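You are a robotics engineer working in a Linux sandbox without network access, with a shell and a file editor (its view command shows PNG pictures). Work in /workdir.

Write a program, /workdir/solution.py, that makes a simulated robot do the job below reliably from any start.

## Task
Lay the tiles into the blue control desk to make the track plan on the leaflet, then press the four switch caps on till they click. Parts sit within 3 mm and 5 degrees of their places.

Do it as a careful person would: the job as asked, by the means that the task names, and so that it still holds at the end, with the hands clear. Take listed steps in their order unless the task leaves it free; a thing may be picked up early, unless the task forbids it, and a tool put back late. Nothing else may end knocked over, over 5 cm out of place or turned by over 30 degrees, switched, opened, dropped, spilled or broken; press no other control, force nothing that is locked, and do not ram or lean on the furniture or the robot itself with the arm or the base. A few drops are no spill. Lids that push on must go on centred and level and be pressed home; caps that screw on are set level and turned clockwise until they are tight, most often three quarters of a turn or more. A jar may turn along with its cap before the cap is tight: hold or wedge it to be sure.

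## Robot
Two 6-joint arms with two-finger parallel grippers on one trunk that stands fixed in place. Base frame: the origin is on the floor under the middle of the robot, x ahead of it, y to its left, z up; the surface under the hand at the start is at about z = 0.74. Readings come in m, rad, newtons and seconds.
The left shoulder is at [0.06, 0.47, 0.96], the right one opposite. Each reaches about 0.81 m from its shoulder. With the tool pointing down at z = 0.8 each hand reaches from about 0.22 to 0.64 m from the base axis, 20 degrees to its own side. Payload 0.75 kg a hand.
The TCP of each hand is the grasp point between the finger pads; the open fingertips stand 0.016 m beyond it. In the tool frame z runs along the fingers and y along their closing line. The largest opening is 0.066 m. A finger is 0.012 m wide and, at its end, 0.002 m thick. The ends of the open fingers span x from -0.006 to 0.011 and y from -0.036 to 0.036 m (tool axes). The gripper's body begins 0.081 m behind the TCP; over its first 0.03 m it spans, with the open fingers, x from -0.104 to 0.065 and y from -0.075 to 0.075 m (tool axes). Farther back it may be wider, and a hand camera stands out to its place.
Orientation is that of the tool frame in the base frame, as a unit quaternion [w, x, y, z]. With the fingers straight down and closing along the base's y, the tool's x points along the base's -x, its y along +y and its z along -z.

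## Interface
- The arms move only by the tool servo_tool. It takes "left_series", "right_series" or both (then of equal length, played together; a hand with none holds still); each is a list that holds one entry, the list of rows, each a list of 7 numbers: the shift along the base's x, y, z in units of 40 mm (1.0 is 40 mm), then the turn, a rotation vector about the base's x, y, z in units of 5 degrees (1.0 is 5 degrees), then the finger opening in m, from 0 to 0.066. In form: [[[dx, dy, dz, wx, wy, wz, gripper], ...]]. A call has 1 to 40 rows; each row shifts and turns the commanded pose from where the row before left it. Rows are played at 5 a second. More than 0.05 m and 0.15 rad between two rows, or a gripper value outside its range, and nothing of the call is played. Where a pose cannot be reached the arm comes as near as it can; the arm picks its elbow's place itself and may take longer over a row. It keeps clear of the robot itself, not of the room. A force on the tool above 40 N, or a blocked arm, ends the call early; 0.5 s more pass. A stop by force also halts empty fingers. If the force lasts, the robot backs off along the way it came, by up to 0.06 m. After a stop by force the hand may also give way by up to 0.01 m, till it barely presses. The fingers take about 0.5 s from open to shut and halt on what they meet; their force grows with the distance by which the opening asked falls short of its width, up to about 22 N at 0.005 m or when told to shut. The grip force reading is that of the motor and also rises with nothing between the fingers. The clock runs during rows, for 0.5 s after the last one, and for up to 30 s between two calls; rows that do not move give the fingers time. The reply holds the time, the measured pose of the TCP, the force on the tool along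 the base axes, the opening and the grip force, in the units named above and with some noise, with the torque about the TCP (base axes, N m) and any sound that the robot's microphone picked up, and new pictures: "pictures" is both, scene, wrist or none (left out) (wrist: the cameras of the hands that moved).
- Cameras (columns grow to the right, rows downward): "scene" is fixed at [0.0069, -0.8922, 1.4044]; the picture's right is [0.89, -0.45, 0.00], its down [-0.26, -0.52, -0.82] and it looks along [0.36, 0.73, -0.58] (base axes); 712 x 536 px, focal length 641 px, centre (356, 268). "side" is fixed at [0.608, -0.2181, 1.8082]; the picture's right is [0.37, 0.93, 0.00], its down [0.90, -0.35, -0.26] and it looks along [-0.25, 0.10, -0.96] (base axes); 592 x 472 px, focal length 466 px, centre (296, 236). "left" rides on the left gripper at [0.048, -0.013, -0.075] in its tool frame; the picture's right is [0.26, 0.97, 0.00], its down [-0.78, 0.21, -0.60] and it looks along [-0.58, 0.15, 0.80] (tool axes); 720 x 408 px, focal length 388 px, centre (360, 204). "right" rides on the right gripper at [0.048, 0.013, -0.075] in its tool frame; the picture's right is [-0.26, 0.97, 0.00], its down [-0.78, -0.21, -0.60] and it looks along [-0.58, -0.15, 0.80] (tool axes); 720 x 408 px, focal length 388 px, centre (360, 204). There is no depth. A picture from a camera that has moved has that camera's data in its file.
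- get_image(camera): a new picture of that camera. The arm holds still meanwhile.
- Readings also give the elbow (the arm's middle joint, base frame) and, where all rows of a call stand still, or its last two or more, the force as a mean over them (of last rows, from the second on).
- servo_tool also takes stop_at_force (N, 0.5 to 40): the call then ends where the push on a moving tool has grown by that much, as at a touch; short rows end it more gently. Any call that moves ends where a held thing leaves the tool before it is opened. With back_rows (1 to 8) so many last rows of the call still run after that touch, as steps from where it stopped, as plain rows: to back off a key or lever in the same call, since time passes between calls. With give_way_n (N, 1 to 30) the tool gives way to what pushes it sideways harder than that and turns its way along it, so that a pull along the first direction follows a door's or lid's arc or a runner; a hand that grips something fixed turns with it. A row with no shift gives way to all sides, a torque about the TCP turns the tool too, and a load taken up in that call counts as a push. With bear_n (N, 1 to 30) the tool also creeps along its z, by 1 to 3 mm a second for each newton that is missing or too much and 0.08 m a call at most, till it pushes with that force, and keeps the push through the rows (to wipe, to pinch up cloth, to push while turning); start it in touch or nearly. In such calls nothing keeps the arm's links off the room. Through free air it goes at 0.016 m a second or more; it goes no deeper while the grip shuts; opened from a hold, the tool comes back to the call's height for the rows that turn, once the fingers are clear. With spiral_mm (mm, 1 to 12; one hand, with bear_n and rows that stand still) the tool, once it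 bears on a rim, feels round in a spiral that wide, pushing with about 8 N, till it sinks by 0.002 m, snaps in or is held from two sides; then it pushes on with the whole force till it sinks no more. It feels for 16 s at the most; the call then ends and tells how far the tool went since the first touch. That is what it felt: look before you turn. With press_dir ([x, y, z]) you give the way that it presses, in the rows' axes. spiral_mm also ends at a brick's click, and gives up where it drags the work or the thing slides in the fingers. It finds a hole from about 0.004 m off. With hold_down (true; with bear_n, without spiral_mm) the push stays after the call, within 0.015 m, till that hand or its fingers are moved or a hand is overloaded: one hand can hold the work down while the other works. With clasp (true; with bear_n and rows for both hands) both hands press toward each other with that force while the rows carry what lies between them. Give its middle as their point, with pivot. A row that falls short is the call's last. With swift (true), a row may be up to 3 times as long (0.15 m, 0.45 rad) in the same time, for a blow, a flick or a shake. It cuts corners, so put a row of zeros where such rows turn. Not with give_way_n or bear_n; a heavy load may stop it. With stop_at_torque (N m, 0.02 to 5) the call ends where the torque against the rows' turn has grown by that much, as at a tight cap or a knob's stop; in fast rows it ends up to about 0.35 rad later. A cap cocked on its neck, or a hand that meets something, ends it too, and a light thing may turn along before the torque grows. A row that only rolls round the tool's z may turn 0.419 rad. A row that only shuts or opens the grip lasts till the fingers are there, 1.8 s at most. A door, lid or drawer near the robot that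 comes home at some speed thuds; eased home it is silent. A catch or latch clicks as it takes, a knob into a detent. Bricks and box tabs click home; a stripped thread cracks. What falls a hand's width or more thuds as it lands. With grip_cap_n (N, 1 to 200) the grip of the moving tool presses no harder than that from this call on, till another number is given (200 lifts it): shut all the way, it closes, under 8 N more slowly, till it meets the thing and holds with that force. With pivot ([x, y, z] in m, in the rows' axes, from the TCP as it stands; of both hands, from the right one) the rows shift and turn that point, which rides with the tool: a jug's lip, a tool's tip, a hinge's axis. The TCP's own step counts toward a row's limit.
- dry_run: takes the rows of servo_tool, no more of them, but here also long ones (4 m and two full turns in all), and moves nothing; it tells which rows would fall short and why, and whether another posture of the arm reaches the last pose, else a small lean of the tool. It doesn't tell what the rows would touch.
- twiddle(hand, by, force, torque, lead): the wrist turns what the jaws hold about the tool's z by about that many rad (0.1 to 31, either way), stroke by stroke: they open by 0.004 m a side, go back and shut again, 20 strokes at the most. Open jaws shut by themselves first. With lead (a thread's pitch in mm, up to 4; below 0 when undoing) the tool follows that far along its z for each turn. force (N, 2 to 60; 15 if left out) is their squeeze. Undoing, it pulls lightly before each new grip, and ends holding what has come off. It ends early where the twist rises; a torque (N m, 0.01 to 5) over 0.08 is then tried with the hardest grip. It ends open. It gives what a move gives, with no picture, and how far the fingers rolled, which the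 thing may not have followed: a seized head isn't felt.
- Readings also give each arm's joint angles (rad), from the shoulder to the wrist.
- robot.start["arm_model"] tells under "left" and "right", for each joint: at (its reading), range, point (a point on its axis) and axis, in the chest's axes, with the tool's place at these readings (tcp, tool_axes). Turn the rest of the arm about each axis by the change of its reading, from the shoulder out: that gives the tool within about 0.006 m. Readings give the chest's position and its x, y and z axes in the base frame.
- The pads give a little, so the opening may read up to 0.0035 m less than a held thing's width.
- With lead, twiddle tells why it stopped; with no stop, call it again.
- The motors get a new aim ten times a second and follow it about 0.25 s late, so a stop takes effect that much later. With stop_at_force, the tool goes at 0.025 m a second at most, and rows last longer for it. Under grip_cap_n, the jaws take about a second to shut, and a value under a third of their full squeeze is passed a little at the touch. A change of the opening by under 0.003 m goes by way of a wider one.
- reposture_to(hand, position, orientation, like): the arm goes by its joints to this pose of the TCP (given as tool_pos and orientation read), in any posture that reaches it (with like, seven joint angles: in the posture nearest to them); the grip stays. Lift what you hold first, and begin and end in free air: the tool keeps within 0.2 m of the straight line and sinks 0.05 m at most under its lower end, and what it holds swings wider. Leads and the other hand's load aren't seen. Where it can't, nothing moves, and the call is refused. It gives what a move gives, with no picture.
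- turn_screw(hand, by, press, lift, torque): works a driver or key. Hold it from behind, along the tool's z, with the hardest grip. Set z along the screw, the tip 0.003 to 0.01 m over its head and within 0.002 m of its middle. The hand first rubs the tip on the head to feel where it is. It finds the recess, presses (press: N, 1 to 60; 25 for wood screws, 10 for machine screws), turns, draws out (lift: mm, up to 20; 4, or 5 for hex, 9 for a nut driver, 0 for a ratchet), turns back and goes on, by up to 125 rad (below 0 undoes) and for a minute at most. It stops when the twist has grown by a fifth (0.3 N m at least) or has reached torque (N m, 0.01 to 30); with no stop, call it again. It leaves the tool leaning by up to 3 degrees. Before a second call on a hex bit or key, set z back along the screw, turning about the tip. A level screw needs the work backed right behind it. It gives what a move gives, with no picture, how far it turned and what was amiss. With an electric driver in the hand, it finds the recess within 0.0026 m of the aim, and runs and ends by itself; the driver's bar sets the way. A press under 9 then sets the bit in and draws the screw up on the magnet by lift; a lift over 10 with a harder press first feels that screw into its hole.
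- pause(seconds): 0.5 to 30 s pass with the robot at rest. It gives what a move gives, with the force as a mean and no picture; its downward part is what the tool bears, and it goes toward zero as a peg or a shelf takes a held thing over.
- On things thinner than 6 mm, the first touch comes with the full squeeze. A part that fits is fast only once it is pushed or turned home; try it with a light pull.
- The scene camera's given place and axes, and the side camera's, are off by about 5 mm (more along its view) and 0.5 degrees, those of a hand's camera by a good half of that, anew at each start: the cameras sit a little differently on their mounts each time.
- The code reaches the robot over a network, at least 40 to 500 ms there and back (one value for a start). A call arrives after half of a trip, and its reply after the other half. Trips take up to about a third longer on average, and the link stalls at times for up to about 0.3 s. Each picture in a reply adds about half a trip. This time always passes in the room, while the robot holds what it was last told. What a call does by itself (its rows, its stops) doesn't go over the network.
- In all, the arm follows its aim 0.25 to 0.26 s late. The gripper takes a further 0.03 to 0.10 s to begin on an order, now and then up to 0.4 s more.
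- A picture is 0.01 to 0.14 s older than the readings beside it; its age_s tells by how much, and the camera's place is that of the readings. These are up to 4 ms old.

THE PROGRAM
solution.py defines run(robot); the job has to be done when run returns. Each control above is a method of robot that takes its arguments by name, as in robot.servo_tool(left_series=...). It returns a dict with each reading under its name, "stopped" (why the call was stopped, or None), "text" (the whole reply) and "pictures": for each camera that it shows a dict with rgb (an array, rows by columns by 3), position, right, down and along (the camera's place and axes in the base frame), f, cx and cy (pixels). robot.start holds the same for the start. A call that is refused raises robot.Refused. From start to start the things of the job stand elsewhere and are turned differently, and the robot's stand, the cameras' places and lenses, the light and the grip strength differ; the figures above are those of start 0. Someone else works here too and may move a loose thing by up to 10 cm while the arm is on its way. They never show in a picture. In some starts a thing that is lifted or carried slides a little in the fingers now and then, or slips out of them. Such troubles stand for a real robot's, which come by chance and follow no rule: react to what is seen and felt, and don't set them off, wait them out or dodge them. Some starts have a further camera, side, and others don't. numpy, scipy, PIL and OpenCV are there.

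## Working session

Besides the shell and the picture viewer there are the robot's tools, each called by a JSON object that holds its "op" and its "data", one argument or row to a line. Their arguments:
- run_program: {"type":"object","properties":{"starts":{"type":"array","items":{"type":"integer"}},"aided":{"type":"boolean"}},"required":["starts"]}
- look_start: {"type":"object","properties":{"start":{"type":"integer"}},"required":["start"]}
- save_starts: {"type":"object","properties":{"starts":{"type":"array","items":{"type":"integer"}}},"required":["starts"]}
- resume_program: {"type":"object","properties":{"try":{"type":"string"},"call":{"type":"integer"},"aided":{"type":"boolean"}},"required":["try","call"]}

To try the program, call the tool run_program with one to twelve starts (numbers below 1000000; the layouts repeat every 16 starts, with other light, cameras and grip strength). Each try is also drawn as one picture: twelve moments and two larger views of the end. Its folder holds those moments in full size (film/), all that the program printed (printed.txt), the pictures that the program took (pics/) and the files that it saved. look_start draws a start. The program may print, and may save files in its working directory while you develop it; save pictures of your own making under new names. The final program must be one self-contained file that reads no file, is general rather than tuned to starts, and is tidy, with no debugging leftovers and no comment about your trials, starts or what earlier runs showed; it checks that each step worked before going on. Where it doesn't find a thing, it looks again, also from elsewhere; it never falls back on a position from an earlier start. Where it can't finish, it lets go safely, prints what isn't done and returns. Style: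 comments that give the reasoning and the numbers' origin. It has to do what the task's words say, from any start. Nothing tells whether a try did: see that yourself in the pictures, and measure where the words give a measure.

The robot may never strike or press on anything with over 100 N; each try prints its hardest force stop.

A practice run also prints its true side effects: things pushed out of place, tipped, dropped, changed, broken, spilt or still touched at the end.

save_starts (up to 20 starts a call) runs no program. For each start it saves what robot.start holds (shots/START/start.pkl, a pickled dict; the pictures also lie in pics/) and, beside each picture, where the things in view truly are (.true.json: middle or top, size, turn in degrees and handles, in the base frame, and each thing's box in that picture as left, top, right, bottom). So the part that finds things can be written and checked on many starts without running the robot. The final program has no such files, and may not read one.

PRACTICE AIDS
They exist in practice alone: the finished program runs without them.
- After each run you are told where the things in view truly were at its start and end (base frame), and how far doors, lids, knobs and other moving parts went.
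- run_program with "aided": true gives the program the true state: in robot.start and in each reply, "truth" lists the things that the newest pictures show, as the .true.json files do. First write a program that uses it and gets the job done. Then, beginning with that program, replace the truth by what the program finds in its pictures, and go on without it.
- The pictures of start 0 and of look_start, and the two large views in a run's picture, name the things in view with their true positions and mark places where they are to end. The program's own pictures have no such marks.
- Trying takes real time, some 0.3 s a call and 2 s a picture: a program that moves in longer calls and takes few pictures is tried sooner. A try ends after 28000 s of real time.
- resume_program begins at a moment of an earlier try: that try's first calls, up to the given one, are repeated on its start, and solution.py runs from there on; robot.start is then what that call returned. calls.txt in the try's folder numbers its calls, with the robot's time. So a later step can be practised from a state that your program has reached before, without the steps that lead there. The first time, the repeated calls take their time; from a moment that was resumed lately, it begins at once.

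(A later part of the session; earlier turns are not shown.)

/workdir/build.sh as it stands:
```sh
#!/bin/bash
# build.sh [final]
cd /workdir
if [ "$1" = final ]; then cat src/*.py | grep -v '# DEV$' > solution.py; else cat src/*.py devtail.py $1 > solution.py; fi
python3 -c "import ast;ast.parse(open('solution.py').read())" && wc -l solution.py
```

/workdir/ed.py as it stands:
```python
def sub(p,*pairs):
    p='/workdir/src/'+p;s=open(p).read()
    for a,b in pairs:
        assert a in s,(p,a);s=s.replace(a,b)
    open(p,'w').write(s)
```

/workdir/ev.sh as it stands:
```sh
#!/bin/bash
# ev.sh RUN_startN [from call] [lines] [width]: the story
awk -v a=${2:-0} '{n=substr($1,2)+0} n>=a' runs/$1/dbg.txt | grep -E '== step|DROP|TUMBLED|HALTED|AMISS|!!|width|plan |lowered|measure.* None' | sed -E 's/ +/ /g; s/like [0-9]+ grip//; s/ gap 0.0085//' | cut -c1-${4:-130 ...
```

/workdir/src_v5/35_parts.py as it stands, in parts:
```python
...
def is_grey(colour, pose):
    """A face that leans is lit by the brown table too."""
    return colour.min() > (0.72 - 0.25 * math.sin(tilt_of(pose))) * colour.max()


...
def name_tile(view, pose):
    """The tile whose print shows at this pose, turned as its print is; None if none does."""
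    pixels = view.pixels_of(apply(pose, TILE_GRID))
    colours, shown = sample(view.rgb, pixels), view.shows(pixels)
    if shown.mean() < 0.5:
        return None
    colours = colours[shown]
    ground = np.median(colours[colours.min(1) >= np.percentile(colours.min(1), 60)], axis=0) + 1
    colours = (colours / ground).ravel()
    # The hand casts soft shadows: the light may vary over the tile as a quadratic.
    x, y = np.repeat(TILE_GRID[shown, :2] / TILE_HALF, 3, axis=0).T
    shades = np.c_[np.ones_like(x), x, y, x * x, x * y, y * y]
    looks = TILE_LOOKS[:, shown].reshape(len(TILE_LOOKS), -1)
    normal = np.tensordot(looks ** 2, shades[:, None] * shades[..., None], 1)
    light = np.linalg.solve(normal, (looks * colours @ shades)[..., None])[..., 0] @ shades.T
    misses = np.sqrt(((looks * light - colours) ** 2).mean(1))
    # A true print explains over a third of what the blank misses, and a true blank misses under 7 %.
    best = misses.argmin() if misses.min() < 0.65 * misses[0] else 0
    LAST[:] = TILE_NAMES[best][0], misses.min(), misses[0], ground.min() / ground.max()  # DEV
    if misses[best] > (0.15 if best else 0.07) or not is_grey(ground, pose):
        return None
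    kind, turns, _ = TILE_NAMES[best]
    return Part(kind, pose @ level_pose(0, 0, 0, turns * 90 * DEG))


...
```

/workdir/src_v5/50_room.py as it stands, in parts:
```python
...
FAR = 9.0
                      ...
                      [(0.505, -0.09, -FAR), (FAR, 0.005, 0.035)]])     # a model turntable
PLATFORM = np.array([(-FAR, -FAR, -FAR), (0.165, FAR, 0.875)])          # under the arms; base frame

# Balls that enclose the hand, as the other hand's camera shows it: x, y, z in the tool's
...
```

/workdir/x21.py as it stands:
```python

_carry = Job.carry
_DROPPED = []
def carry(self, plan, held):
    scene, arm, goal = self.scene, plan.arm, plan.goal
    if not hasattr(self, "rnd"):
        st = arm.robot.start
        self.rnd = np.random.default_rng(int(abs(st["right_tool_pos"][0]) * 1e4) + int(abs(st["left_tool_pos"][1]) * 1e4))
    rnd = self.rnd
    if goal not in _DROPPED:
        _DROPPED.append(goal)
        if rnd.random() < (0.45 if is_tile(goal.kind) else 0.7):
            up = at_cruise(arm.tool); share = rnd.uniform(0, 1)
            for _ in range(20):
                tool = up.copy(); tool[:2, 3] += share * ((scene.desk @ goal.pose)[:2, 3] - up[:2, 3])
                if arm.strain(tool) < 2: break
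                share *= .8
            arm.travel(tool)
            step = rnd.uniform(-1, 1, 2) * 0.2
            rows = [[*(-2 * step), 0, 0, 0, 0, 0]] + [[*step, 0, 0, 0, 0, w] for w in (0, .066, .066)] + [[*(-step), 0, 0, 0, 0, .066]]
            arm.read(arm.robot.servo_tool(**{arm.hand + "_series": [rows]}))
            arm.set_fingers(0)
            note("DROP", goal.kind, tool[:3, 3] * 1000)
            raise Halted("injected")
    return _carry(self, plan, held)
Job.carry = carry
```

View /workdir/v/m2.png

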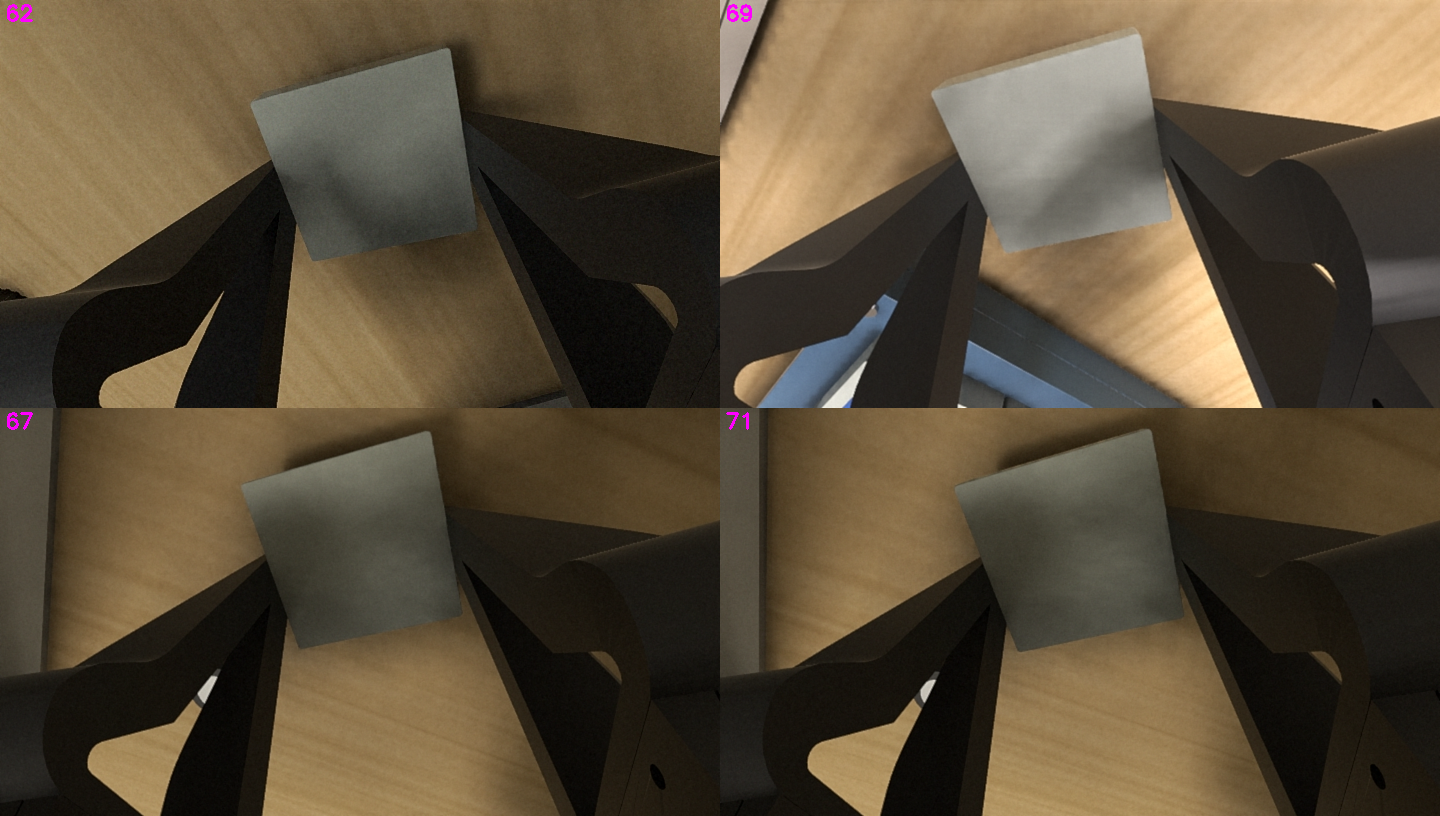

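```bash
cd /workdir && for s in 1008 1014 1019 1009; do echo "--- $s"; awk '/== step (black|green) cap/{f=1} f' runs/018_start$s/dbg.txt | grep -E '== step|snap|pop|PRESS|lowered|measure (black|green)' | sed -E 's/ +/ /g; s/\[0\.[0-9]+, 0\.[0-9]+, 0\.[0-9]+\]//' | cut -c1-100 | awk '/== step/{printf "\n%s | ", $6" "$8; next} /snap/{printf "SNAP ";next} /PRESS/{printf "P%s(z%s l%s) ", $5,$(NF-2),$NF; next} /lowered/{printf "low(%s) ",$8; next} /measure/{n=split($0,a,"[][]"); split(a[2],b," "); printf "m(%s) ", b[3]}'; echo; done
```

```text
--- 1008

black 0 | m(-1.9) m(1.8) m(0.1) low(0.6) m(0.5) 
black 1 | m(-0.3) P7(z1.3] l3.3) SNAP P11(z-0.2] l11.9) m(-0.9) 
black 0 | m(-2.4) m(2.9) m(0.) low(0.1) m(0.6) 
black 1 | m(-0.4) P7(z0.9] l6.6) SNAP P11(z-0.1] l10.8) m(-0.8) 
black 0 | m(-1.7) m(1.2) m(-0.) low(-0.4) m(0.5) 
black 1 | m(0.) P7(z1.1] l3.5) SNAP P11(z-0.1] l10.3) m(-0.7) 
green 0 | m(-1.6) m(4.2) m(0.2) low(-0.3) SNAP m(0.9) 
green 1 | m(-0.7) P7(z0.7] l7.6) P11(z0.7] l10.0) m(0.5) m(-0.) m(-0.) m(0.) m(-0.) 
--- 1014

black 0 | m(1.7) m(2.4) m(0.) low(-0.2) m(0.9) 
black 1 | m(0.) P7(z0.3] l5.9) SNAP P11(z-0.5] l11.1) m(-0.4) 
black 0 | m(5.7) m(4.5) m(-0.) low(-0.7) m(0.8) 
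black 1 | m(-0.8) SNAP P7(z-0.6] l6.3) P11(z-0.7] l11.6) m(0.1) 
black 0 | m(0.3) m(2.4) m(-0.1) low(0.8) m(1.2) 
black 1 | m(0.6) P7(z-0.7] l8.9) P11(z-0.7] l10.9) SNAP m(-0.3) 
green 0 | m(1.9) m(2.7) m(-0.1) low(0.3) m(0.8) 
green 1 | m(0.1) SNAP P7(z0.5] l6.1) P11(z0.4] l10.9) m(0.8) m(-0.) m(-0.) m(-0.) m(-0.) 
--- 1019

black 0 | m(1.) m(2.5) m(-4.4) m(-0.2) low(-0.3) SNAP m(0.2) 
black 1 | m(0.4) P7(z1.1] l3.7) P11(z] l15.0) m(0.1) 
black 0 | m(1.9) m(0.8) m(0.1) low(1.1) m(0.7) 
black 1 | m(-0.3) P7(z0.6] l4.0) SNAP P11(z-0.4] l13.9) m(-0.8) 
black 0 | m(-0.) m(2.1) m(0.) m(-0.2) 
black 1 | m(-2.2) m(1.6) m(-0.1) low(0.8) m(0.8) 
black 2 | m(0.1) P7(z0.6] l4.1) SNAP P11(z-0.7] l15.6) m(-0.6) 
green 0 | m(-1.3) m(3.9) m(-0.) low(0.0) m(0.7) 
green 1 | m(0.2) SNAP P7(z-0.8] l7.4) P11(z-0.9] l10.5) m(-0.4) m(-0.) m(-0.) m(-0.) m(-0.) 
--- 1009

black 0 | m(-1.1) m(0.8) m(0.1) low(-0.6) m(0.8) 
black 1 | m(0.) P7(z0.4] l2.8) SNAP P11(z-1.2] l14.9) m(-0.1) 
black 0 | m(-0.4) m(1.3) m(0.1) low(0.7) m(0.4) 
black 1 | m(-0.3) P7(z0.4] l2.9) SNAP P11(z-1.4] l15.2) m(-0.6) 
black 0 | m(0.5) m(0.9) m(-0.3) low(-0.5) m(0.3) 
black 1 | m(0.1) P7(z-0.1] l5.0) SNAP P11(z-1.2] l10.0) m(-0.6) 
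green 0 | m(0.1) m(0.5) m(0.3) low(-0.4) m(0.5) 
green 1 | m(0.4) P7(z-0.3] l2.9) SNAP P11(z-1.7] l8.9) m(-0.5) m(0.) m(-0.) m(-0.) m(-0.) 
```

```bash
cd /workdir && awk '{n=substr($1,2)+0} n>=44 && n<=70' runs/018_start1019/dbg.txt | cut -c1-190; ./ev.sh 018_start1012 190 14; grep -l "meet the robot" runs/*/dbg.txt
```

```text
c44 p19 131s notice [('points', [513.0, -551.0]), ('turntable', [459.0, -456.0]), ('curve', [445.0, -383.0]), ('black cap', [623.0, -471.0])] 16
c44 p19 131s == step buffer stop 0
c44 p19 131s plan buffer stop right like 0 grip 1 tilt 10 part tilt 0 total 1.91 direct 1.91 gap 0.0085
c44 p19 131s travel right [ 258.4 -268.5  810.8] room 20
c45 p19 135s   arrived [ 3.7  5.6 -2.6] [ 0.1 -0.6  0. ]
c46 p20 136s   measure buffer stop 0.98 1.00 ok [0.051, 0.212, 0.881] [ 1.4 -2.2 -0.4] [-0.1 -0.4  0. ]
c48 p20 138s   nudge [-1.   1.2 -5.5] shift [-0.4  2.5 -5.7] left [-0.5 -0.2 -0.4] slack [ 2.5 15.4 -7.  -2.8 -4.   2. ] load -0.3
c49 p20 139s   nudge [-0.9 -0.8 -5.7] shift [-4.7 -5.4 -7.5] left [-0.  -2.  -0.2] slack [ 2.5 14.   5.9 -1.1 -4.   2. ] load -0.6
c50 p20 140s   nudge [-0.5 -2.3 -5.8] shift [-0.  -3.8 -6.4] left [0.1 0.5 0.6] slack [-2.5 13.7  6.4 -2.  -4.   2. ] load -0.3
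c51 p20 141s   !! None ["right hand out of reach, approached as far as the arm can: row 2 (row 2: the arm would meet the robot's body; short by 0.004 m and 0.0 rad)"]
c51 p20 141s HALTED 0.0619 [ 257.3 -258.1  770.2]
c54 p20 145s == step buffer stop 1
c54 p20 145s plan buffer stop right like 0 grip 1 tilt 10 part tilt 0 total 1.74 direct 1.74 gap 0.0085
c54 p20 145s travel right [ 260.  -270.3  810.3] room 20
c55 p20 147s   arrived [ 2.4  1.7 -0.3] [-0.2  0.4  0.4]
c56 p21 148s   measure buffer stop 0.98 1.00 ok [0.056, 0.212, 0.878] [0.1 0.  0.1] [ 0.  -0.1  0. ]
c58 p21 151s   nudge [-0.3 -1.4 -5.5] shift [-2.  -5.5 -7.4] left [-1.2 -0.8  0.1] slack [-2.5 15.9  7.  -2.9 -4.   2. ] load -0.0
c59 p21 152s   nudge [-1.5 -1.4 -5.4] shift [-2.6 -0.4 -5.4] left [-0.2  0.8  0.7] slack [ 2.5 16.   5.6 -2.8 -3.9  2. ] load 0.3
c60 p21 153s   nudge [-0.7 -0.1 -5.1] shift [-1.2 -0.5 -5.2] left [-0.3 -0.3 -0.5] slack [ 2.5 16.   7.  -2.2 -4.   2. ] load 0.5
c61 p21 154s   nudge [-0.3 -0.3 -5.5] shift [-0.3 -0.3 -5.5] left [ 0.3 -0.4 -4.9] slack [ 2.5 16.   6.6 -3.  -4.   2. ] load 0.2
c62 p21 155s   nudge [ 0.3 -0.4 -4.9] shift [ 1.  -1.3 -5. ] left [ 0.5 -0.2 -4.9] slack [-2.5 16.   7.  -1.4 -3.6  2. ] load 0.9
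c63 p21 156s   nudge [ 0.4 -0.2 -4.9] shift [ 3.9  4.5 -3.2] left [ 0.1 -0.6 -0.2] slack [-2.5 16.  -7.  -3.  -2.7  0.5] load 0.1
c64 p21 157s   width 44.1 [-1.6 -1.5 -0.2] [ 0.3  0.1 -0.5]
c65 p22 158s   measure buffer stop 0.95 0.87 ok [0.066, 0.202, 0.864] [-0.1 -0.8 -0.1] [-0.2 -0.  -0.7]
c65 p22 158s carry buffer stop choice 0 1 0.41
c65 p22 158s travel right [474.9 -33.6 848. ] room 20
c66 p22 162s   arrived [-3.1 -1.9  1.4] [-2.6  0.9  1.4]
c68 p23 164s   measure buffer stop 0.85 0.87 ok [0.087, 0.229, 0.843] [-0.   0.1  0.2] [-0.   0.5  0.1]
c68 p23 164s   desk 0.98 273 [ 0.6  0.4 -0.2] [ 0.3 -0.4 -0. ] anchor [ 0.6  0.4 -0.2] [ 0.3 -0.4 -0. ]
c70 p23 167s   nudge [ 1.6  2.  -4.4] shift [ 0.9  5.5 -2. ] left [-0.2  0.3  0.5] slack [ 2.5 16.  -4.2 -0.5  3.5  2. ] load 0.6
c191 p44 360s lowered: short 1.5 left -0.2 [0.1 0.4 1.3] [-0.2 0. 0.3]
c196 p45 366s == step points 0
c196 p45 366s plan points left  6 tilt 10 part tilt 0 total 1.46 direct 1.46
c196 p45 366s plan points right  5 tilt 5 part tilt 0 total 1.49 direct 1.49
c204 p46 376s width 44.4 [-1.4 -0.3 0. ] [ 0.1 -0.6 0.3]
c206 p47 379s !! stopped in row 9 (left hand): the held thing left the tool; the commanded pose is now the measured one []
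c206 p47 379s HALTED 0.0 [440.8 111.3 844.3]
c209 p47 384s == step points 1
c211 p48 389s plan points right  5 tilt 5 part tilt 0 total 1.49 direct 1.49
c211 p48 389s plan points left  6 tilt 10 part tilt 0 total 1.46 direct 1.46
c219 p49 401s width 44.4 [-0.9 -0.1 2.4] [-0.3 -0.1 -0.4]
c230 p51 420s lowered: short 10.5 left 11.4 [ 2.5 1.2 21.8] [-0.4 0.5 0.2]
c242 p52 432s lowered: short 10.5 left -0.4 [ 0.7 0.2 10. ] [-0.6 0.4 0. ]
c247 p53 438s == step points 0
runs/013_start0/dbg.txt
runs/018_start1019/dbg.txt
```

```bash
cd /workdir && cat runs/01[2-8]_start*/dbg.txt | grep "measure blank" | awk '$6>0.7{print $8, $9,$10}' | tr -d '[],' | awk '{b=int($3*100); h[$1" "b]++} END{for(k in h) print k,h[k]}' | sort -k1,1 -k2,2n | tr '\n' ';'; echo; cat runs/018_start*/dbg.txt | grep "measure" | grep -v "blank\|cap" | grep " ok " | sed -E 's/.* ok \[//; s/\].*//; s/,//g' | awk '{b=int($1*100); h[b]++; r=int($1/$2*20)/20; g[r]++} END{for(k in h) print "miss",k,h[k]; for(k in g) print "ratio",k,g[k]}' | sort -k1,1 -k2,2n | tr '\n' ';'
```

```text
None 7 30;None 8 10;None 9 7;None 11 1;None 12 2;None 19 1;None 23 1;blank 1 2;blank 2 1;blank 3 2;blank 4 2;blank 5 2;blank 6 1;blank 10 1;blank 11 2;blank 12 3;blank 13 6;blank 14 9;blank 15 7;blank 16 12;blank 17 16;blank 18 20;blank 19 18;blank 20 4;ok 0 34;ok 1 33;ok 2 25;ok 3 20;ok 4 11;ok 5 11;ok 6 6;ok 17 1;
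miss 1 18;miss 2 80;miss 3 201;miss 4 163;miss 5 169;miss 6 133;miss 7 82;miss 8 43;miss 9 26;miss 10 7;miss 11 1;miss 12 1;ratio 0.1 57;ratio 0.15 194;ratio 0.2 181;ratio 0.25 191;ratio 0.3 156;ratio 0.35 93;ratio 0.4 42;ratio 0.45 7;ratio 0.5 2;ratio 0.6 1;
```

```bash
cd /workdir && export OMP_NUM_THREADS=1 OPENBLAS_NUM_THREADS=1 && python3 - <<'EOF'
from ed import sub
sub('35_parts.py',("""    # A true print explains over a third of what the blank misses, and a true blank misses under 7 %.
""","""    # A true print explains over a third of what the blank misses.  A true blank misses under 7 %,
    # unless it lies between the fingers, whose shadows are sharper.
"""),("""    if misses[best] > (0.15 if best else 0.07) or not is_grey(ground, pose):
""","""    in_hand = np.linalg.norm((view.camera - pose)[:3, 3]) < 0.12
    if misses[best] > (0.15 if best or in_hand else 0.07) or not is_grey(ground, pose):
"""))
sub('50_room.py',("""PLATFORM = np.array([(-FAR, -FAR, -FAR), (0.165, FAR, 0.875)])          # under the arms; base frame
""","""# What the arms stand on, in the base frame, with the centimetre that the robot keeps from it by itself.
PLATFORM = np.array([(-FAR, -FAR, -FAR), (0.175, FAR, 0.885)])
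"""))
EOF
./build.sh; (timeout 560 python3 t20.py 0 1 2 3 4 5 6 7 > /tmp/a.txt 2>&1 & timeout 560 python3 t20.py 8 9 10 11 12 13 14 15 > /tmp/b.txt 2>&1; wait); cut -c1-150 /tmp/a.txt /tmp/b.txt
```

```text
2087 solution.py
0 easel [ 15.   144.71] 0.2 3.2 0.2 4.2 0.2 2.4 2.5 1.6 0.2 1.8 4.5 1.5 0.1 0.1 0.1 1.8 10s
1 easel [ 10.   144.29] 0.6 2.3 0.2 5.4 1.6 1.6 4.0 1.7 0.5 1.7 5.3 1.5 0.1 0.1 0.9 0.6 9s
    buffer stop [ 0.26 -0.12] [ 0.06 -0.17] yaw -1 total 2.4 take 1.6 left tilt 20 clear 6 finger 9.0 0.0085 [-1.19  0.96  1.06 -0.18  0.8  -2.64]
    blank [ 0.64 -0.34] [0.29 0.2 ] yaw -14 total 1.3 take 1.0 right tilt 10 clear 15 finger 9.0 0.0085 [0.15 1.07 0.81 0.17 1.2  1.91]
2 easel [  2. 152.] 2.4 2.1 0.2 4.4 0.3 1.5 3.2 1.5 1.3 1.6 2.1 1.5 0.1 0.1 0.9 0.5 9s
3 easel [  1. 152.] 3.2 0.7 0.5 3.2 0.6 1.5 1.5 3.2 1.9 1.9 1.6 1.5 0.2 0.1 1.1 0.6 8s
4 easel [ 26.97 144.68] 0.5 2.8 0.2 4.1 0.2 1.5 3.1 1.9 2.3 1.5 1.7 1.5 0.1 0.1 1.4 0.9 9s
    blank [ 0.68 -0.44] [0.33 0.19] yaw 16 total 1.8 take 1.1 right tilt 20 clear 10 finger 9.0 0.0085 [0.02 0.94 1.11 0.13 0.76 2.8 ]
    curve [0.41 0.12] [-0.23 -0.08] yaw -24 total 4.2 take 1.0 right tilt 35 clear 133 finger 14.5 0.0085 [1.01 1.06 0.94 0.15 0.54 2.9 ]
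5 easel [-19.   128.27] 1.4 3.6 0.4 3.2 0.8 1.5 4.9 1.5 1.8 4.2 1.5 1.5 0.1 0.1 2.6 3.2 9s
    black cap [ 0.6  -0.05] [-0.01  0.12] yaw 22 total 6.0 take 3.5 right tilt -35 clear 29 finger 4.5 0.0085 [ 0.72  1.14  0.79 -0.32  0.65  0.53]
6 easel [  0.  153.5] 6.2 5.2 1.2 3.3 1.0 1.7 4.5 1.5 0.8 2.0 4.5 1.5 0.2 2.9 6.0 2.8 9s
    buffer stop [ 0.27 -0.13] [ 0.13 -0.16] yaw 18 total 2.5 take 1.4 left tilt -20 clear 9 finger 9.0 0.0085 [-1.23  1.04  0.89 -0.01  0.86  0.03]
7 easel [ 24.93 116.42] 2.5 1.1 2.3 4.7 2.8 1.5 4.1 1.5 2.0 1.5 1.7 1.5 0.1 0.1 0.1 0.6 19s
    blank [ 0.71 -0.4 ] [0.24 0.23] yaw 4 total 7.8 take 2.2 right tilt 25 clear 6 finger 5.3 0.0085 [0.03 1.07 0.87 0.35 0.84 2.76]
8 easel [-24.99 125.98] 0.5 5.3 0.3 4.5 0.3 1.5 1.5 1.5 7.8 1.9 1.6 1.5 0.1 0.1 4.0 2.0 16s
9 easel [  1.  153.5] 0.4 0.4 0.3 3.2 2.0 1.5 4.5 1.5 0.2 1.6 2.5 1.5 0.1 0.4 2.1 1.2 9s
10 easel [ 62.   137.43] 0.5 3.2 0.2 4.0 0.2 1.6 5.2 1.5 0.2 2.3 1.6 1.5 0.1 1.4 1.8 3.2 9s
11 easel [ 18.  156.5] 3.5 3.4 0.2 3.2 0.3 1.5 5.1 1.5 0.2 2.3 2.0 1.5 0.2 0.4 4.6 1.2 9s
    green cap [0.55 0.02] [-0.03  0.12] yaw -29 total 3.4 take 2.0 left tilt -25 clear 24 finger 3.9 0.0085 [-0.77  1.12  0.76  0.15  0.84 -0.34]
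12 easel [  2. 152.] 3.9 0.7 0.5 3.2 1.7 1.8 6.2 3.1 2.0 1.5 1.6 1.5 0.1 0.1 0.1 3.4 9s
13 easel [ -6.   150.46] 0.5 0.7 0.2 3.8 2.1 1.5 5.0 2.3 0.9 1.8 1.7 1.5 0.1 0.3 1.4 0.9 9s
14 easel [ -1. 155.] 5.9 4.9 0.7 3.5 1.0 1.7 4.5 1.5 0.8 2.0 3.5 1.5 0.2 0.4 3.5 2.8 10s
    green cap [0.68 0.16] [-0.26  0.25] yaw -42 total 5.4 take 1.1 left tilt 45 clear 28 finger 4.5 0.0085 [-0.39  1.07  1.04 -0.73  0.36 -2.2 ]
15 easel [  3.   147.54] 0.5 3.3 0.2 2.5 1.8 1.5 4.1 1.8 1.1 1.5 4.5 1.6 0.1 0.2 3.2 5.4 9s
```

```bash
cd /workdir && sed 's/0.45 if is_tile(goal.kind) else 0.7/0.25 if is_tile(goal.kind) else 0.4/' x21.py > x22.py && ./build.sh x22.py
```

```text
2113 solution.py
```

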